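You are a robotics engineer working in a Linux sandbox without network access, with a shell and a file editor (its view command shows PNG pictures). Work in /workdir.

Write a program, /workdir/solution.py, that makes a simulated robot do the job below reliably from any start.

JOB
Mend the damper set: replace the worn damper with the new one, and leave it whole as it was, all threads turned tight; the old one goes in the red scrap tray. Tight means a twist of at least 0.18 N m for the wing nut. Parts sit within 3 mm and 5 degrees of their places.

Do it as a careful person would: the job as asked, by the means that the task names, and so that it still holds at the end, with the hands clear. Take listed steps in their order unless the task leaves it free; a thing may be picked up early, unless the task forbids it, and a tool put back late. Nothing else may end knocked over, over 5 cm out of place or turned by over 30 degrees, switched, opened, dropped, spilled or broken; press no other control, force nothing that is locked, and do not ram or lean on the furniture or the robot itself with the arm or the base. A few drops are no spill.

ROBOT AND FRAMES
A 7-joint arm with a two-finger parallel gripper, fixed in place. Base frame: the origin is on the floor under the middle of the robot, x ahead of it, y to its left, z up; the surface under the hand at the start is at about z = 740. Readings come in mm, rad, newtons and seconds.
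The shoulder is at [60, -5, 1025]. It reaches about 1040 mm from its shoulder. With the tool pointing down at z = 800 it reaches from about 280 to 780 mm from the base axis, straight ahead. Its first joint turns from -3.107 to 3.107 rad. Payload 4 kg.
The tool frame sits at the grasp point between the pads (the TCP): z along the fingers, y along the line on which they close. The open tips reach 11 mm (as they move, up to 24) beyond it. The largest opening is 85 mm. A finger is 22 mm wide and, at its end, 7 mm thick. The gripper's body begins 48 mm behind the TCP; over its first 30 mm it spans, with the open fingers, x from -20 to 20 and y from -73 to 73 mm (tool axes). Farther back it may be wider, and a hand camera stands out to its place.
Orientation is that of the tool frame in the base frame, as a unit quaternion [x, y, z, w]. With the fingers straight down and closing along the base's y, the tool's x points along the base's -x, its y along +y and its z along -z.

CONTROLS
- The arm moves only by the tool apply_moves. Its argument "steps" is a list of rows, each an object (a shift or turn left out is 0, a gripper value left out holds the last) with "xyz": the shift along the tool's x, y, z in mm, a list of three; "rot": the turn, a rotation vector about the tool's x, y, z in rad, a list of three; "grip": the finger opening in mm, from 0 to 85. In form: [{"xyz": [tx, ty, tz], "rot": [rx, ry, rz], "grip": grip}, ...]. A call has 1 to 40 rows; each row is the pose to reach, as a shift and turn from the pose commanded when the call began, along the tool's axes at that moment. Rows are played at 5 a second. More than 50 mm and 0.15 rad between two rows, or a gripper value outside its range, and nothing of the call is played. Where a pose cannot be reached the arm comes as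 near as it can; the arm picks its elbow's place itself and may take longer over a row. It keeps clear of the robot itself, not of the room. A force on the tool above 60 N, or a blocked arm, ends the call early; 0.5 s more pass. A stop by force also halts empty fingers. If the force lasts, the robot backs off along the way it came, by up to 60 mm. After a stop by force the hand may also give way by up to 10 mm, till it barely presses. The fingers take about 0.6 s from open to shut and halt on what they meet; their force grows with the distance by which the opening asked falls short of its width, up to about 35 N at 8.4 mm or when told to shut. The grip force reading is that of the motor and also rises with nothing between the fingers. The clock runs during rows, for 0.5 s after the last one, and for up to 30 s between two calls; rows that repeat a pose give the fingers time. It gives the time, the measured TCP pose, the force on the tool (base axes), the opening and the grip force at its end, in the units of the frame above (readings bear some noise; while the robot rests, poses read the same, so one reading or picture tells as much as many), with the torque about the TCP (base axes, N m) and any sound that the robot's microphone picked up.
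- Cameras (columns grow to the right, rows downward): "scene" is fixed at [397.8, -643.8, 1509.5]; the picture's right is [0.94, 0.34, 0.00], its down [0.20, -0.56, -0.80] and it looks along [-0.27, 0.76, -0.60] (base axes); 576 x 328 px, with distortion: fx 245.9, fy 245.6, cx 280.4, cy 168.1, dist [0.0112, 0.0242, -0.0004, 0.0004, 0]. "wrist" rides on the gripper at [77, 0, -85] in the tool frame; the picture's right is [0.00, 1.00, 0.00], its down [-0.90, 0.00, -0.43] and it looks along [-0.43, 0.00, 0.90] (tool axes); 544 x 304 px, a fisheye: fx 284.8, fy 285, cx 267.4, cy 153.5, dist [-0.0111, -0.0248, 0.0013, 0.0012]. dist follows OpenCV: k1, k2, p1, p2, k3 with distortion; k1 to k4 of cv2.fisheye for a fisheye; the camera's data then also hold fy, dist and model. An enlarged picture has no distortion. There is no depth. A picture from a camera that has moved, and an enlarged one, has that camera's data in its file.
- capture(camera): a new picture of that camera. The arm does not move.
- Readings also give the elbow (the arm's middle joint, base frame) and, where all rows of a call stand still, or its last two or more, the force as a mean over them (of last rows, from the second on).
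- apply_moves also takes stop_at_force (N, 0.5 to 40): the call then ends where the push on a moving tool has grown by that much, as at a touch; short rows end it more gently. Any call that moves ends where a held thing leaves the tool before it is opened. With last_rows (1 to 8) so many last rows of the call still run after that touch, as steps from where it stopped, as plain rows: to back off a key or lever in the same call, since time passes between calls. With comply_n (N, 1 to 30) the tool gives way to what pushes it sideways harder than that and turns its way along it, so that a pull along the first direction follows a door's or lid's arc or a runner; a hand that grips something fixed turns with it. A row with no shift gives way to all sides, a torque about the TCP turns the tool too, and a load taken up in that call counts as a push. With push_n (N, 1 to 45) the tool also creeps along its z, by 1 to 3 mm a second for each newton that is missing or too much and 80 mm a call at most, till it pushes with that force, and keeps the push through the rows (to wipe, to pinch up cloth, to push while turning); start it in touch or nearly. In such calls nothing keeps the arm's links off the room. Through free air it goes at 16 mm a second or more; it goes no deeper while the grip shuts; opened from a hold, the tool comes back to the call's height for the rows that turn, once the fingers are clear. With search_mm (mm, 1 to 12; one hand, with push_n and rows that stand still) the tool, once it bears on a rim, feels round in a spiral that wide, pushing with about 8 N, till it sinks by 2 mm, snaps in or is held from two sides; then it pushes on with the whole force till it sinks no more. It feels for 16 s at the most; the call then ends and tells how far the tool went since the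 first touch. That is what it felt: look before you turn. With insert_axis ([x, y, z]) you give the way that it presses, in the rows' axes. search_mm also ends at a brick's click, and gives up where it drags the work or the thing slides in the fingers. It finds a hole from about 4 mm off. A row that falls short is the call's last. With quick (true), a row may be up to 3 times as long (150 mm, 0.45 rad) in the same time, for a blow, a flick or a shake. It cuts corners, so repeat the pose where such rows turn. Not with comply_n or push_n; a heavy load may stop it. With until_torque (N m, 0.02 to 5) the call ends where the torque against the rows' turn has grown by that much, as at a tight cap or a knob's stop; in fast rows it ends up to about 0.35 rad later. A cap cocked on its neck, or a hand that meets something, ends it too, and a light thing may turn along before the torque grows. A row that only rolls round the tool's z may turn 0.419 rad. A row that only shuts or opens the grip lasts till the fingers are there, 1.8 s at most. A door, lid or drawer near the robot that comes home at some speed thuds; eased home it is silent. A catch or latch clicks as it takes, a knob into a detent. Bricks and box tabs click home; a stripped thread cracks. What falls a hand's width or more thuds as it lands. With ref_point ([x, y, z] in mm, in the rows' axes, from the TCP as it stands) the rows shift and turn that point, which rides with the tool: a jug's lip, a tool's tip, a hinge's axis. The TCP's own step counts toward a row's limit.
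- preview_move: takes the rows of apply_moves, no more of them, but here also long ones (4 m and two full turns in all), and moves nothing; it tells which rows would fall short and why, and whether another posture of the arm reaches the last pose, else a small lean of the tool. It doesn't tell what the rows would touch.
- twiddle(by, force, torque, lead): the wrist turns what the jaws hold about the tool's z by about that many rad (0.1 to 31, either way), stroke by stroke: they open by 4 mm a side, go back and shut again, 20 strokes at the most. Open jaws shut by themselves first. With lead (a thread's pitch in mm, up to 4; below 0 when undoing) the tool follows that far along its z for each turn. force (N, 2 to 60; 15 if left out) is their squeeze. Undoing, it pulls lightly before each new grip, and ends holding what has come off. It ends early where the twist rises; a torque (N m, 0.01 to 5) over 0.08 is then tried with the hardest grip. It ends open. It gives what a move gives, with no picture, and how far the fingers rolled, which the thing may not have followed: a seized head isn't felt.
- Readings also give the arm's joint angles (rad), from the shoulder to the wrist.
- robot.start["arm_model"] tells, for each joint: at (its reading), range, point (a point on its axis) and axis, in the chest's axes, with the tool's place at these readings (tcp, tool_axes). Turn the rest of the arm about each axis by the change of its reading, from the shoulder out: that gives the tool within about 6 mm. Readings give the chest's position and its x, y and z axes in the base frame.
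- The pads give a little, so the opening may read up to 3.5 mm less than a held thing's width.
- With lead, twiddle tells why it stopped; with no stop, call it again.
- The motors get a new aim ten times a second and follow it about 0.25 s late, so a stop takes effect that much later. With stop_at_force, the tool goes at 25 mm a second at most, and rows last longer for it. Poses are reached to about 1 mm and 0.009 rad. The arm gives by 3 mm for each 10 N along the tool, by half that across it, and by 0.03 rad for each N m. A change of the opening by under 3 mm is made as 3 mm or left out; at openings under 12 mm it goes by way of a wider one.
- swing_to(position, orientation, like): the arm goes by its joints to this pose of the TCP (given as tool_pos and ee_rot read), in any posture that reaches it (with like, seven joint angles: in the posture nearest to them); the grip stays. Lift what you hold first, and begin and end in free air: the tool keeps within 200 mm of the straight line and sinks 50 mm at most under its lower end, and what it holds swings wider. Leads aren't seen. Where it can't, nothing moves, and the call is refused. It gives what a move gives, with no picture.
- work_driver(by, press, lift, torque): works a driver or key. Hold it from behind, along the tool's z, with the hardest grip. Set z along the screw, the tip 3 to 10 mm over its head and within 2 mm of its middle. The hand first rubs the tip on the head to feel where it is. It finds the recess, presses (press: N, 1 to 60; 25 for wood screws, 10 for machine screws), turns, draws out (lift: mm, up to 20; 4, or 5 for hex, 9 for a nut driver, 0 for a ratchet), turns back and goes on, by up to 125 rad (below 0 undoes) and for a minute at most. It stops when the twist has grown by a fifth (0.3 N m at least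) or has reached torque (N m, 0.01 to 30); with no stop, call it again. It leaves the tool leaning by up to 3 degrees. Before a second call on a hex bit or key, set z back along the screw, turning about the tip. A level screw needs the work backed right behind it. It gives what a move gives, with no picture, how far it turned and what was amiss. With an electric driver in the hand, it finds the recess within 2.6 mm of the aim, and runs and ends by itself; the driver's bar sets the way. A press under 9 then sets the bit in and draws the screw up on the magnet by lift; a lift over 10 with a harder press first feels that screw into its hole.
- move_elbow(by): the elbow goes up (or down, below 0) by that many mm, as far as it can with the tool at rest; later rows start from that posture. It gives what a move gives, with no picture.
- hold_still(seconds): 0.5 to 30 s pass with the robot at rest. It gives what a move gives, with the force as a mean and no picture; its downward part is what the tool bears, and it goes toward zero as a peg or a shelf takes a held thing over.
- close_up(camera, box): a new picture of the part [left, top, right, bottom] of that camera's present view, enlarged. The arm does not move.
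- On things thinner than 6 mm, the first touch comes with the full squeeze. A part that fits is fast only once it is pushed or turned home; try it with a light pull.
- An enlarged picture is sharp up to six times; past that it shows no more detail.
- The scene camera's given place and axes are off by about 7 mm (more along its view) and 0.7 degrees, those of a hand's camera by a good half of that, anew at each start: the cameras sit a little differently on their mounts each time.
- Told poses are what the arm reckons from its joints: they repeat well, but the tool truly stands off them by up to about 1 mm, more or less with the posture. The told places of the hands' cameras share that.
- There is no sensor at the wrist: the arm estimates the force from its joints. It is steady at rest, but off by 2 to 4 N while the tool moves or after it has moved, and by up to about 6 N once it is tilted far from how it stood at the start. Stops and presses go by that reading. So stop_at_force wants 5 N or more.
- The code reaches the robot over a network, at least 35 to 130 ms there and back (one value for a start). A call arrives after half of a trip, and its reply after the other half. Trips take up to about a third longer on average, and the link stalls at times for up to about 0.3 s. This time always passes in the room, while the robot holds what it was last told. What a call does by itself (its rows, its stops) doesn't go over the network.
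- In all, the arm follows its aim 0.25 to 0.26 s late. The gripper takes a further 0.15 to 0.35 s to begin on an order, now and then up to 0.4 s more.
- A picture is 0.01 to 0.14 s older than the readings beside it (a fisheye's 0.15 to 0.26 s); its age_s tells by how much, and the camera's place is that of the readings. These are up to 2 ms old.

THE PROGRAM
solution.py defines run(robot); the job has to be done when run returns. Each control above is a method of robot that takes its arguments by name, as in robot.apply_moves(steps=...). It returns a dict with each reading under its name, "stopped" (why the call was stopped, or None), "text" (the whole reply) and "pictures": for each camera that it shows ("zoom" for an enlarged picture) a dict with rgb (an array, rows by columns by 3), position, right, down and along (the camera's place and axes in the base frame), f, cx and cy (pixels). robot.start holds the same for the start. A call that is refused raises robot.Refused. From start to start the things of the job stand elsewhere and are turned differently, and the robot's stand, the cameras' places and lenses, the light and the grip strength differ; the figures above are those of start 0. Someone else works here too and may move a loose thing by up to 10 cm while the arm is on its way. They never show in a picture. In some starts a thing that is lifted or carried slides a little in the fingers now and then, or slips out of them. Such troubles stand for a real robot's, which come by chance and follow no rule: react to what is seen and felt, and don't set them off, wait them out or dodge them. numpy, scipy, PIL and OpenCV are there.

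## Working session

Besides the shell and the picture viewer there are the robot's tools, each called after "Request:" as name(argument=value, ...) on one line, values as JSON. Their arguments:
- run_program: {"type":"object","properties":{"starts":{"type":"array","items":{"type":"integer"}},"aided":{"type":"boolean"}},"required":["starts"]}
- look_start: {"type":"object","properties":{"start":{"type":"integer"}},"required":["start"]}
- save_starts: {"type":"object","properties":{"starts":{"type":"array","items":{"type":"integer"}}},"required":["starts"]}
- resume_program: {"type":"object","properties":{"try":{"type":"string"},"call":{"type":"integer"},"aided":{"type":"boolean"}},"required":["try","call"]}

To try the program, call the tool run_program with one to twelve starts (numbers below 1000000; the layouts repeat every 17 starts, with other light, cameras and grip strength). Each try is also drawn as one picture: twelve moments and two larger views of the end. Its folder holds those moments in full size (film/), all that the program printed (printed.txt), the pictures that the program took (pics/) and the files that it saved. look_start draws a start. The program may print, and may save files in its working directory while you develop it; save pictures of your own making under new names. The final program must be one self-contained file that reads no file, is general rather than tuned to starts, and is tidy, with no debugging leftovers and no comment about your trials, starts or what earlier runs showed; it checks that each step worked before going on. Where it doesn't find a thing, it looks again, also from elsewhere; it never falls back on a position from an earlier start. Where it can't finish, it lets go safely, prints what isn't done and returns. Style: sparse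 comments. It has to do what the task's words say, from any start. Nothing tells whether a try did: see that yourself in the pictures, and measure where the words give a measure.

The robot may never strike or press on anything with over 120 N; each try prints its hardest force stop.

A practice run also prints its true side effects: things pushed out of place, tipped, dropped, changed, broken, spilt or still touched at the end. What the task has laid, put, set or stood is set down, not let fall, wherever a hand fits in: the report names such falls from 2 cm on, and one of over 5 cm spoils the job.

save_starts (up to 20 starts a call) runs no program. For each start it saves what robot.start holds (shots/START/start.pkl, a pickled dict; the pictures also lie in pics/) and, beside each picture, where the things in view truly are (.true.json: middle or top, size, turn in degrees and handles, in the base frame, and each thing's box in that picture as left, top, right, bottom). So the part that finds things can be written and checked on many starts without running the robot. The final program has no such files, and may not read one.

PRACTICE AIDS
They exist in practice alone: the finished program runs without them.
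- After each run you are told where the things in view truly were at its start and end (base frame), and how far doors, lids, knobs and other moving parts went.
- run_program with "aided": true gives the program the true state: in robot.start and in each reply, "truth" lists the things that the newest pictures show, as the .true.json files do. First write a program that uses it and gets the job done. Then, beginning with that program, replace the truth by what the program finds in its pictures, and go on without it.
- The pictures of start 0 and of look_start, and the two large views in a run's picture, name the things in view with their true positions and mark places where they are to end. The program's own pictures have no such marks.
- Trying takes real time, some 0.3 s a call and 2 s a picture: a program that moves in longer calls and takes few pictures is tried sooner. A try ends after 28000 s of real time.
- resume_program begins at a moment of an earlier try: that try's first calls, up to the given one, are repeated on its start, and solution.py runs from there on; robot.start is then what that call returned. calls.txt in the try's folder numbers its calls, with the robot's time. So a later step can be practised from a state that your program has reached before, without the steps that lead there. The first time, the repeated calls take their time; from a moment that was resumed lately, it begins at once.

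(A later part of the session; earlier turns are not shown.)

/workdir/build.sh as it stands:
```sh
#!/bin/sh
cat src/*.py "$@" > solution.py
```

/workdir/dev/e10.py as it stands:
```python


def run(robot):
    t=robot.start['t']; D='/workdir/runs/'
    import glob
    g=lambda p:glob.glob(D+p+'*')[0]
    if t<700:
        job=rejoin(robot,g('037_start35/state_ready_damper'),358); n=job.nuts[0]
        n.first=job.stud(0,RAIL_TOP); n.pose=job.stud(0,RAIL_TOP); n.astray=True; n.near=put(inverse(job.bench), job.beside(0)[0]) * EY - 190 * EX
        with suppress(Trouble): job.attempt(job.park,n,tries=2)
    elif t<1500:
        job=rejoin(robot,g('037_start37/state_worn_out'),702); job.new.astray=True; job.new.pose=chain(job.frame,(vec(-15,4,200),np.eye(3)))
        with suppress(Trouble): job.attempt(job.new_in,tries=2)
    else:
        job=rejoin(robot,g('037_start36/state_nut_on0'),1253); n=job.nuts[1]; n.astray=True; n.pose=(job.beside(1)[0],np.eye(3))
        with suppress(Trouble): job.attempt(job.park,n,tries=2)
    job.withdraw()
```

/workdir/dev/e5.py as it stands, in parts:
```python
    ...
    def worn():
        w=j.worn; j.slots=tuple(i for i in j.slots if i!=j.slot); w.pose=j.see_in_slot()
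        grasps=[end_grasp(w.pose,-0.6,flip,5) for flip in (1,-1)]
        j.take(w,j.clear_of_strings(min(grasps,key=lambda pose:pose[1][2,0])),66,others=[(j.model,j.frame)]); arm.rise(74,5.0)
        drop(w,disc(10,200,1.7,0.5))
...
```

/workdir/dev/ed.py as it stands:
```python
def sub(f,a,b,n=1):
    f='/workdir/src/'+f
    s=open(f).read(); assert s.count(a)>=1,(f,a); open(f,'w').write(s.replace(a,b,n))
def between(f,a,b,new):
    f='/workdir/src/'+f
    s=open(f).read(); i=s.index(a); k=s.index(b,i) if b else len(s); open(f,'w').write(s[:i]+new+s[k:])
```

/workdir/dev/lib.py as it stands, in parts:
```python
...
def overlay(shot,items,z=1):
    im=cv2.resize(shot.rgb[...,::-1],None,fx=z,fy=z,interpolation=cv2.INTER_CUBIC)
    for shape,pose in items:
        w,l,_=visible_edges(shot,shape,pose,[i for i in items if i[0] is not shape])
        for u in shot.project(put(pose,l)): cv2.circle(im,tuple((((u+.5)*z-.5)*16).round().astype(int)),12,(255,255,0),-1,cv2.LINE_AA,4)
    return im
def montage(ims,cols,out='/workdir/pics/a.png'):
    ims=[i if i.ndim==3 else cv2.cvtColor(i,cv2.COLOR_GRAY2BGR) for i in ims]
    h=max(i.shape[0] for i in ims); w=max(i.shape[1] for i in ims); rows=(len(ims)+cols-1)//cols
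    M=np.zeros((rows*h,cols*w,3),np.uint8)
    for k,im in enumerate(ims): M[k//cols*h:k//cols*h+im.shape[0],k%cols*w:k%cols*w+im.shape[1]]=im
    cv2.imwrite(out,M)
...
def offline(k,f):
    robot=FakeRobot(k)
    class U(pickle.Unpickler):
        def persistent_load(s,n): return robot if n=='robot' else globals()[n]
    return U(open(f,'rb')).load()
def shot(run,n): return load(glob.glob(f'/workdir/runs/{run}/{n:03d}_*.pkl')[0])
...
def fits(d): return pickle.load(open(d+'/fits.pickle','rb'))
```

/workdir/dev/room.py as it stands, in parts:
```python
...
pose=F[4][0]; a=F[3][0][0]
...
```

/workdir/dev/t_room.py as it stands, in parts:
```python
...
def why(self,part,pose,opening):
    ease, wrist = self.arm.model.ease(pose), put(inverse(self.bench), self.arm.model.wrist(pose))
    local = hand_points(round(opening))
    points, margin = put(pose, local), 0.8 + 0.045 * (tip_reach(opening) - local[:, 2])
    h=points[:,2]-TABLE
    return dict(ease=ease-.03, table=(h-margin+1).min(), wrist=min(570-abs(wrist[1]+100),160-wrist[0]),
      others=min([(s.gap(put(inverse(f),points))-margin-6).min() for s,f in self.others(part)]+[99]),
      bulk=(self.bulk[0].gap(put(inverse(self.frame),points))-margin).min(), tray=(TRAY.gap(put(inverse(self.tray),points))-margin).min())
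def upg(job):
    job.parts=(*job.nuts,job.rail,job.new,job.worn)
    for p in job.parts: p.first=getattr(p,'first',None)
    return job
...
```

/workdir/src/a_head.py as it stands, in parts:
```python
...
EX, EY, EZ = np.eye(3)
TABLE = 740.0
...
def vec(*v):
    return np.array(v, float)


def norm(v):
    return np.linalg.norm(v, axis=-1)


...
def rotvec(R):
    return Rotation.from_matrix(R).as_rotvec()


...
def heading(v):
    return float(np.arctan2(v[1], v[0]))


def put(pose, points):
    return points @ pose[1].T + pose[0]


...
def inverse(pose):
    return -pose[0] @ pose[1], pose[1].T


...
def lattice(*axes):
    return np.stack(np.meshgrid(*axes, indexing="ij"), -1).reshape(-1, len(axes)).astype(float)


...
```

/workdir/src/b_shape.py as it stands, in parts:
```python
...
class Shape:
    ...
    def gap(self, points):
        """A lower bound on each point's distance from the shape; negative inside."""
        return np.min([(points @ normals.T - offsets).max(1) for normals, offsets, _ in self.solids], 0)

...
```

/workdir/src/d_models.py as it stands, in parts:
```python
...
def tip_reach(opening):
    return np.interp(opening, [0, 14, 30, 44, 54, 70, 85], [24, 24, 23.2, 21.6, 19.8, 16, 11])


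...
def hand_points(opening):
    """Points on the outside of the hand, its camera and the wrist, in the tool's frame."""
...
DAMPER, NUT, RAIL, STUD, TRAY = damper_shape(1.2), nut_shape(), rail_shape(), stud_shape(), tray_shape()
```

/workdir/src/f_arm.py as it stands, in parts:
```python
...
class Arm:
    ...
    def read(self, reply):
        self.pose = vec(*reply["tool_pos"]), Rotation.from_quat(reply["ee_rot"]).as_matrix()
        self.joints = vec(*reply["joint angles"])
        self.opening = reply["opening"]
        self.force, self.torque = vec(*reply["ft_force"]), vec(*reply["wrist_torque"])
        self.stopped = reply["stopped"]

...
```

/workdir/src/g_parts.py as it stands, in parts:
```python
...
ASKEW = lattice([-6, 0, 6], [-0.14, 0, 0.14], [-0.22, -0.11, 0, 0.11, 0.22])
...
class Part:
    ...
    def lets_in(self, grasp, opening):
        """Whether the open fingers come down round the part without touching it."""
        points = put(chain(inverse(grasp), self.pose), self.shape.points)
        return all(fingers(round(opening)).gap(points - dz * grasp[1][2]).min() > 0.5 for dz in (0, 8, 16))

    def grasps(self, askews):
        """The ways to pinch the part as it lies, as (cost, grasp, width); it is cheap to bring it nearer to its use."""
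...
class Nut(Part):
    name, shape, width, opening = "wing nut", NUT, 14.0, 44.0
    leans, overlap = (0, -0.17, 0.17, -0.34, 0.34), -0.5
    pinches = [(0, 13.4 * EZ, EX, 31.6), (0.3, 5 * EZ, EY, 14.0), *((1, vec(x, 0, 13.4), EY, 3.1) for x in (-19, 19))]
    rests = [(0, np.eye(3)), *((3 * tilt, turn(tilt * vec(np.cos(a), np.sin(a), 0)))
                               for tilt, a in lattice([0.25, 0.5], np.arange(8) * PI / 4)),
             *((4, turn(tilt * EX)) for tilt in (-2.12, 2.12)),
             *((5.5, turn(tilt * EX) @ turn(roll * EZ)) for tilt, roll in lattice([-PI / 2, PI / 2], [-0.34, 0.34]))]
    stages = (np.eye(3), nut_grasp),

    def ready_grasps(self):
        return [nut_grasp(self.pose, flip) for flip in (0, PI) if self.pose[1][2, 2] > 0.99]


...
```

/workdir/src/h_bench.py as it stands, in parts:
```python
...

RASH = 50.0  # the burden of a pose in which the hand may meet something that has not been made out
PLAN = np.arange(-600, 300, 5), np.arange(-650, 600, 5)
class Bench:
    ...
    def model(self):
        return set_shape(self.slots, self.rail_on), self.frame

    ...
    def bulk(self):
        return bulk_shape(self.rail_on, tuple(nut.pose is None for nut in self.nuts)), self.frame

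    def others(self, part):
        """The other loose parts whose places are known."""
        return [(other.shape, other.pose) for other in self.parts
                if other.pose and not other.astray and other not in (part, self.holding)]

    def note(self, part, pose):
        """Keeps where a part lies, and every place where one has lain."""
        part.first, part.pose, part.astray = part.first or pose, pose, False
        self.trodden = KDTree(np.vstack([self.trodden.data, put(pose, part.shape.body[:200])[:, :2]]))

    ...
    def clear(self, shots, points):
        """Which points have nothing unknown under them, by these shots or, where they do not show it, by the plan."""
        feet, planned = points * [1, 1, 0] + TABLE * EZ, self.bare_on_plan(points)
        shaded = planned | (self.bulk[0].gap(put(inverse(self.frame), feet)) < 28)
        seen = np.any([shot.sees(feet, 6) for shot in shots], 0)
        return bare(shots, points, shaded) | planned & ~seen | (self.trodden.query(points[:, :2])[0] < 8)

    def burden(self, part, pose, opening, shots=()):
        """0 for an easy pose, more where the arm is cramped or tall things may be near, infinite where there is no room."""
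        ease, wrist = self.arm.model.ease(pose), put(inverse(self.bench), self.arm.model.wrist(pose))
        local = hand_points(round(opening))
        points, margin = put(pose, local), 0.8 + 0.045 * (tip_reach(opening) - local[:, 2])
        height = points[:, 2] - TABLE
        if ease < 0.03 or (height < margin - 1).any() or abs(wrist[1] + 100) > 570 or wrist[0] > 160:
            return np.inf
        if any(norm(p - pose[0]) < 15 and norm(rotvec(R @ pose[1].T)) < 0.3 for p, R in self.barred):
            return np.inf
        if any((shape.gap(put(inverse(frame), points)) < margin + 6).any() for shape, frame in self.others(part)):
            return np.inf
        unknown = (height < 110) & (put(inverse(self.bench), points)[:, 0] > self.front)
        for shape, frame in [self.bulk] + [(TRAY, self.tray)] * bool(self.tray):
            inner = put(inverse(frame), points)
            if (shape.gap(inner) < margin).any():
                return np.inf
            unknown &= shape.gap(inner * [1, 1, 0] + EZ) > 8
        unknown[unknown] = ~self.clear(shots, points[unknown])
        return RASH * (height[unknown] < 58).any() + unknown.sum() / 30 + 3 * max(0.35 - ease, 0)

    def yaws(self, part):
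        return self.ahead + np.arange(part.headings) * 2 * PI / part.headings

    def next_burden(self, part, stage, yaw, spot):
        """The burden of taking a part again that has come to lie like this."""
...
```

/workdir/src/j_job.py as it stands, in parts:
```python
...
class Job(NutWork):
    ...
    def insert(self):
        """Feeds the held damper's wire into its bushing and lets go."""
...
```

```bash
cd /workdir; for r in 041_start35 042_start37 043_start36; do echo == $r; grep 'SHOVE\|TROUB\|found\|lower sh\|hold\|LOCATED.*None' runs/$r/log.txt | grep -v 'TROUBLE attempt' | cut -c1-200 | head -18; done
```

```text
== 041_start35
[404 624s] found wing nut [ 111.2 -494.5  747. ] up[0.49 0.82 0.29] hd26
[407 638s] SHOVE wing nut 73.46481481481482 ('[ 134.5 -519.3  780.1] up[ 0.  0. -1.] hd-90', array([-26.5,  45.9,   0. ]))
[416 652s] TROUBLE reach_for<take<pick_up<lay_ready the fingers do not get round the wing nut
[427 670s] found wing nut [ 111.2 -494.7  746.8] up[0.49 0.82 0.29] hd26
[430 676s] SHOVE wing nut 73.36296296296297 ('[ 134.6 -519.5  779.9] up[ 0.  0. -1.] hd-90', array([-26.5,  45.9,   0. ]))
[441 692s] TROUBLE reach_for<take<pick_up<lay_ready the fingers do not get round the wing nut
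== 042_start37
[749 1201s] found new damper [641.8 164.4 823.8] up[ 0.54 -0.43  0.72] hd2
[752 1222s] SHOVE new damper 10.776974451356566 ('[679.5 166.5 862.5] up[ 0.  0. -1.] hd0', array([-53.,   0.,   0.]))
[757 1252s] lower shove<pick_up<lay_ready left 0.0 p [679.7 167.3 862.3] err [ 0.19  0.81 -0.23] [-0.23  0.   -0.23] F [0.2 2.6 1.1] T [-0.38  0.15 -0.06] g 0.0 q [ 0.28  0.95  0.05  0.93 -0.04  1.26 
[804 1332s] found new damper [621.8 163.2 812.7] up[ 0.9  -0.43  0.07] hd69
[817 1373s] hold take<pick_up<lay_ready new damper 12.2 tool z [ 0.87 -0.23 -0.43]
[853 1428s] found new damper [475.4 -44.5 746.7] up[ 0. -1. -0.] hd-150
[865 1446s] hold take<fetch<new_in new damper 54.1 tool z [-0.43  0.73 -0.52]
== 043_start36
[1302 2018s] found wing nut [644.9 358.8 755.4] up[-0.    0.86 -0.52] hd63
[1307 2036s] SHOVE wing nut 21.621096483574703 ('[673.8 357.2 776.4] up[ 0.  0. -1.] hd0', array([-53.,   0.,   0.]))
[1312 2052s] lower shove<pick_up<lay_ready left 0.0 p [674.4 356.8 776.1] err [ 0.63 -0.41 -0.29] [-0.23 -0.34  0.  ] F [ 0.8  1.5 -1.5] T [-0.25 -0.11  0.37] g 0.0 q [ 0.57  1.27  0.22  0.51 -0.21  1
[1365 2134s] found wing nut [601.1 358.6 751.3] up[ 0.33  0.94 -0.02] hd89
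[1365 2134s] SHOVE wing nut inf None
[1365 2134s] TROUBLE pick_up<lay_ready<fetch<park there is no room to take the wing nut
[1374 2159s] found wing nut [600.8 358.8 751.9] up[ 0.34  0.94 -0.02] hd89
[1377 2166s] SHOVE wing nut inf None
[1377 2166s] TROUBLE pick_up<lay_ready<fetch<park there is no room to take the wing nut
```

```bash
cd /workdir; grep 'any_fit\|find_tray' runs/043_start36/log.txt | tail -4 | cut -c1-160; cat > dev/t_36.py <<'EOF'
exec(open('/workdir/dev/t_room.py').read().split("if __name__")[0])
job=upg(offline(2,glob.glob('/workdir/runs/037_start36/state_nut_on0*')[0])); part=job.nuts[1]
f=[f for f in fits('/workdir/runs/043_start36') if 'any_fit' in f[1]][-1]; job.note(part,f[4][0]); nos=[x[0] for x in f[3]]
print(job.tray[0],heading(job.tray[1][:,0]),job.worn.pose[0])
for play in (12,):
    G=list(part.grasps(np.vstack([lattice([0],part.leans,[0]),ASKEW])))
    L=[g for g in G if part.lets_in(g[1],g[2]+play)]
    W=[(min(w.values()),w,g) for g in L for w in [why(job,part,g[1],g[2]+play)]]
    W.sort(key=lambda x:-x[0]); print(play,len(G),len(L),Counter(g[2] for g in L))
    for m,w,g in W[:4]: print('  ',g[2],round(g[0],1),g[1][1][:,2],{k:round(float(v),1) for k,v in w.items()})
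montage([overlay(s,[(NUT,part.pose),(DAMPER,job.worn.pose)]) for s in [shot('043_start36',n) for n in nos]],3)
EOF
python dev/t_36.py
```

```text
[1347 2101s]   scan search<find_tray<locate 23 [(0.82, array([623., 394.])), (0.38, array([695., 386.])), (0.32, array([547., 410.]))]
[1350 2103s]   scan find_tray<locate<find 24 [(0.8, array([620., 395.]))]
[1365 2134s]   fit best:any_fit<locate<find NUT [25, 26, 27] 0.84 [601.1 358.6 751.3] up[-0.33 -0.94 -0.02] hd-91
[1365 2134s]   fit best:any_fit<locate<find NUT [25, 26, 27] 0.85 [601.1 358.6 751.3] up[ 0.33  0.94 -0.02] hd89
[624.35 394.57 740.  ] 1.4612058853906016 [611.68 407.02 760.62]
12 2252 2244 Counter({31.6: 2244})
   31.6 5.8 [ 0.46  0.16 -0.87] {'ease': -0.0, 'table': 1.6, 'wrist': 321.3, 'others': -4.7, 'bulk': 11.1, 'tray': -4.6}
   31.6 5.8 [ 0.46  0.16 -0.87] {'ease': -0.0, 'table': 1.6, 'wrist': 321.3, 'others': -4.7, 'bulk': 11.1, 'tray': -4.6}
   31.6 4.2 [ 0.52  0.14 -0.84] {'ease': -0.0, 'table': 1.6, 'wrist': 317.4, 'others': -4.5, 'bulk': 11.0, 'tray': -4.7}
   31.6 4.2 [ 0.52  0.14 -0.84] {'ease': -0.0, 'table': 1.6, 'wrist': 317.4, 'others': -4.5, 'bulk': 11.0, 'tray': -4.7}
```

View /workdir/pics/a.png

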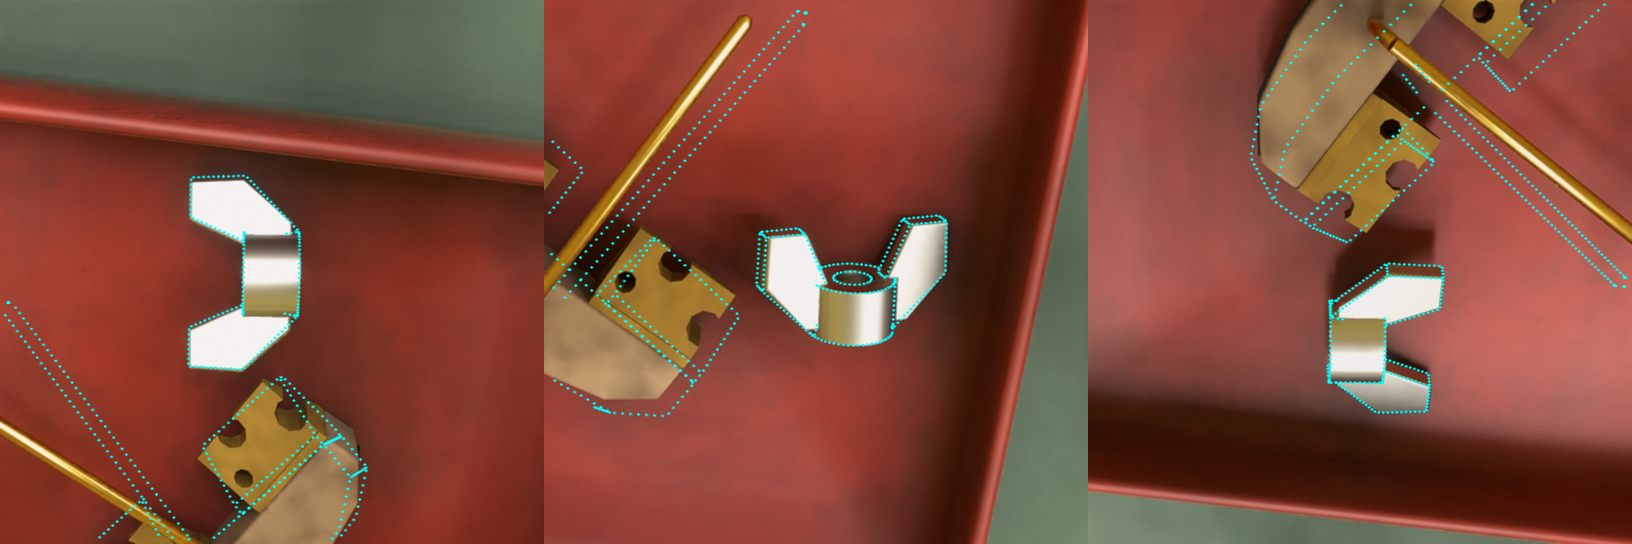

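```bash
cd /workdir; python - <<'EOF'
import sys; sys.path.insert(0,'dev')
from ed import *
sub('g_parts.py',"""    pinches = [(0, 13.4 * EZ, EX, 31.6), (0.3, 5 * EZ, EY, 14.0), *((1, vec(x, 0, 13.4), EY, 3.1) for x in (-19, 19))]
""","""    pinches = [(0, 13.4 * EZ, EX, 31.6), (0.3, 5 * EZ, EY, 14.0), (6, 9 * EZ, EZ, 17.9),
               *((1, vec(x, 0, 13.4), EY, 3.1) for x in (-19, 19))]
""")
between('h_bench.py','    def burden(self','    def yaws(self','''    def burden(self, part, pose, opening, shots=()):
        """0 for an easy pose, more where the arm is cramped or things may be near, infinite where there is no room."""
        ease, wrist = self.arm.model.ease(pose), put(inverse(self.bench), self.arm.model.wrist(pose))
        local = hand_points(round(opening))
        points, margin = put(pose, local), 0.8 + 0.045 * (tip_reach(opening) - local[:, 2])
        height = points[:, 2] - TABLE
        if ease < 0.03 or (height < margin - 1).any() or abs(wrist[1] + 100) > 570 or wrist[0] > 160:
            return np.inf
        if any(norm(p - pose[0]) < 15 and norm(rotvec(R @ pose[1].T)) < 0.3 for p, R in self.barred):
            return np.inf
        if (self.bulk[0].gap(put(inverse(self.frame), points)) < margin).any():
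            return np.inf
        trays = [(TRAY, self.tray)] * bool(self.tray)
        graze = max(((margin + 6 * (shape is not TRAY) - shape.gap(put(inverse(frame), points))).max()
                     for shape, frame in self.others(part) + trays), default=0)
        if graze > 5.5:
            return np.inf
        unknown = (height < 110) & (put(inverse(self.bench), points)[:, 0] > self.front)
        for shape, frame in [self.bulk] + trays:
            unknown &= shape.gap(put(inverse(frame), points) * [1, 1, 0] + EZ) > 8
        unknown[unknown] = ~self.clear(shots, points[unknown])
        rash = graze > 0 or (height[unknown] < 58).any()
        return RASH * rash + max(graze, 0) + unknown.sum() / 30 + 3 * max(0.35 - ease, 0)

''')
sub('h_bench.py',"in which the hand may meet something that has not been made out","in which the hand may well meet something")
EOF
sed -i 's/job.park,n,tries=2/job.park,n,tries=5/' dev/e10.py; ./build.sh dev/dbg.py dev/e10.py
```

```text
(no output)
```

Request:
resume_program(try="037_start35", call=358)

```text
start 35: the program ran to its end; ended at 1122 s after 333 calls; force stops 0; side effects: none; picture: runs/044_start35/film.png
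truly, at the start (base frame, mm): damper middle [331.0, -580.0, 802.0], turned 180.0 degrees; damper middle [302.0, -580.0, 802.0], turned 180.0 degrees; damper middle [273.0, -580.0, 802.0], turned 180.0 degrees; new damper middle [81.0, -598.0, 751.0], turned -81.0 degrees; damper middle [215.0, -580.0, 802.0], turned 180.0 degrees; damper middle [186.0, -580.0, 802.0], turned 180.0 degrees; damper rail middle [260.0, -580.0, 848.0], turned -180.0 degrees; wing nut middle [368.0, -580.0, 865.0], turned -180.0 degrees; wing nut middle [152.0, -580.0, 865.0], turned -180.0 degrees; worn damper middle [244.0, -580.0, 802.0], turned 180.0 degrees; red scrap tray top [500.0, -514.0, 744.0], turned 23.0 degrees
truly, at the end (base frame, mm): damper middle [331.0, -580.0, 802.0], turned 180.0 degrees; damper middle [302.0, -580.0, 802.0], turned 180.0 degrees; damper middle [273.0, -580.0, 802.0], turned 180.0 degrees; new damper middle [428.0, -260.0, 751.0], turned 52.0 degrees; damper middle [215.0, -580.0, 802.0], turned 180.0 degrees; damper middle [186.0, -580.0, 802.0], turned 180.0 degrees; damper rail middle [260.0, -580.0, 848.0], turned 180.0 degrees; wing nut middle [368.0, -580.0, 865.0], turned -180.0 degrees; wing nut middle [87.0, -408.0, 746.0], turned 23.0 degrees; worn damper middle [244.0, -580.0, 802.0], turned 180.0 degrees; red scrap tray top [500.0, -514.0, 744.0], turned 23.0 degrees; damper stand middle [53.0, -507.0, 766.0], turned 158.0 degrees; key slip middle [-49.0, -590.0, 757.0], turned -90.0 degrees; bass key block middle [-107.0, -562.0, 784.0], turned -180.0 degrees; sharp key middle [-168.0, -666.0, 759.0], turned -180.0 degrees; name board middle [-110.0, -765.0, 770.0], turned -90.0 degrees
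```

Request:
resume_program(try="037_start36", call=1253)

```text
start 36: the program ran to its end; ended at 2950 s after 673 calls; force stops 0; side effects: none; picture: runs/045_start36/film.png
truly, at the start (base frame, mm): damper middle [680.0, 231.0, 802.0], turned -90.0 degrees; damper middle [680.0, 202.0, 802.0], turned -90.0 degrees; damper middle [680.0, 173.0, 802.0], turned -90.0 degrees; new damper middle [700.0, -39.0, 751.0], turned -100.0 degrees; damper middle [680.0, 115.0, 802.0], turned -90.0 degrees; damper middle [680.0, 86.0, 802.0], turned -90.0 degrees; damper rail middle [680.0, 160.0, 848.0], turned -90.0 degrees; wing nut middle [680.0, 268.0, 865.0], turned -90.0 degrees; wing nut middle [680.0, 52.0, 865.0], turned -90.0 degrees; worn damper middle [680.0, 144.0, 802.0], turned -90.0 degrees; red scrap tray top [621.0, 398.0, 744.0], turned 83.0 degrees
truly, at the end (base frame, mm): damper middle [680.0, 231.0, 802.0], turned -90.0 degrees; damper middle [680.0, 202.0, 802.0], turned -90.0 degrees; damper middle [680.0, 173.0, 802.0], turned -90.0 degrees; new damper middle [680.0, 144.0, 802.0], turned -90.0 degrees; damper middle [680.0, 116.0, 802.0], turned -90.0 degrees; damper middle [680.0, 86.0, 802.0], turned -90.0 degrees; damper rail middle [679.0, 160.0, 848.0], turned -90.0 degrees; wing nut middle [469.0, 309.0, 749.0], turned 180.0 degrees; worn damper middle [627.0, 398.0, 755.0], turned -39.0 degrees; red scrap tray top [621.0, 397.0, 744.0], turned 83.0 degrees; scrap tray middle [621.0, 397.0, 752.0], turned -97.0 degrees
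```

```bash
cd /workdir; for r in 044_start35 045_start36; do echo == $r; grep 'SHOVE\|TROUB\|found\|lower sh\|hold\|LOCATED.*None' runs/$r/log.txt | grep -v 'TROUBLE attempt' | cut -c1-180 | head -28; done
```

```text
== 044_start35
[406 626s] found wing nut [ 111.3 -494.7  746.9] up[0.49 0.82 0.29] hd26
[409 642s] SHOVE wing nut 73.46481481481482 ('[ 134.6 -519.5  780. ] up[ 0.  0. -1.] hd-90', array([-26.5,  45.9,   0. ]))
[418 665s] TROUBLE reach_for<take<pick_up<lay_ready the fingers do not get round the wing nut
[428 682s] found wing nut [ 111.2 -494.7  746.9] up[0.49 0.82 0.29] hd26
[431 688s] SHOVE wing nut 73.36296296296297 ('[ 134.6 -519.5  780. ] up[ 0.  0. -1.] hd-90', array([-26.5,  45.9,   0. ]))
[442 710s] TROUBLE reach_for<take<pick_up<lay_ready the fingers do not get round the wing nut
[454 729s] found wing nut [ 111.5 -494.7  746.9] up[0.49 0.82 0.29] hd26
[468 756s] hold take<pick_up<lay_ready wing nut 18.0 tool z [ 0.16 -0.27 -0.95]
[541 868s] found wing nut [ -15.2 -423.7  746.9] up[-0.33 -0.94 -0.01] hd-107
[555 896s] TROUBLE close_on<take<pick_up<lay_ready the fingers miss the wing nut
[613 981s] found wing nut [  -7.  -413.9  751. ] up[ 0.01 -0.85 -0.52] hd-108
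[626 1008s] hold take<pick_up<lay_ready wing nut 32.0 tool z [-0.44  0.13 -0.89]
[633 1020s] TROUBLE go<lay<put_down<lay_ready the way down is barred
[649 1050s] TROUBLE go<lay<put_down<free_hand the way down is barred
[664 1078s] TROUBLE go<lay<put_down<free_hand the way down is barred
[681 1108s] TROUBLE go<lay<put_down<free_hand the way down is barred
== 045_start36
[1301 2016s] found wing nut [645.6 358.3 755.4] up[-0.01 -0.86 -0.52] hd-118
[1305 2033s] SHOVE wing nut 21.650172057562248 ('[675.1 356.9 776.4] up[ 0.  0. -1.] hd0', array([-53.,   0.,   0.]))
[1310 2059s] lower shove<pick_up<lay_ready left 0.0 p [674.7 357.5 776.2] err [-0.4   0.64 -0.18] [ 0.11  0.23 -0.23] F [-1.3 -0.2  0.9] T [-0.04 -0.25  0.19] g 0.0 q [ 0.5   1.28 
[1365 2139s] found wing nut [600.4 359.6 752.3] up[ 0.34  0.94 -0.02] hd89
[1378 2171s] hold take<pick_up<lay_ready wing nut 17.9 tool z [-0.02  0.01 -1.  ]
[1406 2206s] found wing nut [489.1 306.9 748.3] up[ 0.34  0.94 -0.01] hd91
[1419 2223s] TROUBLE close_on<take<pick_up<lay_ready the fingers miss the wing nut
[1429 2239s] found wing nut [488.1 304.  748.1] up[ 0.34  0.94 -0.02] hd92
[1441 2260s] hold take<pick_up<lay_ready wing nut 31.7 tool z [-0.  0. -1.]
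[1466 2293s] found wing nut [489.7 306.7 747.6] up[ 0.33  0.94 -0.02] hd89
[1480 2316s] TROUBLE close_on<take<pick_up<lay_ready the fingers miss the wing nut
[1541 2409s] found wing nut [495.3 293.3 752.1] up[ 0.01 -0.85 -0.53] hd-85
[1553 2434s] TROUBLE close_on<take<pick_up<lay_ready the fingers miss the wing nut
[1615 2524s] found wing nut [491.  294.  751.5] up[ 0.    0.85 -0.52] hd82
[1626 2546s] hold take<pick_up<lay_ready wing nut 32.0 tool z [ 0.14 -0.01 -0.99]
[1651 2578s] found wing nut [491.5 309.  751.8] up[ 0.    0.85 -0.52] hd79
[1662 2593s] hold take<pick_up<lay_ready wing nut 32.0 tool z [ 0.07 -0.01 -1.  ]
[1687 2624s] found wing nut [491.9 309.9 751.5] up[-0.    0.85 -0.52] hd79
[1699 2639s] hold take<pick_up<lay_ready wing nut 32.0 tool z [ 0.07 -0.02 -1.  ]
[1725 2671s] found wing nut [492.  309.5 751.7] up[-0.    0.85 -0.52] hd79
[1736 2685s] hold take<pick_up<lay_ready wing nut 32.0 tool z [ 0.06 -0.02 -1.  ]
[1762 2718s] found wing nut [491.8 308.7 751.7] up[ 0.    0.85 -0.52] hd79
[1777 2739s] hold take<pick_up<lay_ready wing nut 32.0 tool z [ 0.07 -0.02 -1.  ]
[1801 2769s] found wing nut [461.7 308.6 751.8] up[-0.    0.85 -0.52] hd80
[1815 2790s] hold take<pick_up<lay_ready wing nut 31.2 tool z [-0.59  0.11 -0.8 ]
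[1892 2896s] found wing nut [463.1 311.2 741.2] up[-0. -0.  1.] hd39
[1905 2922s] hold take<fetch<park wing nut 14.0 tool z [ 0.  0. -1.]
```

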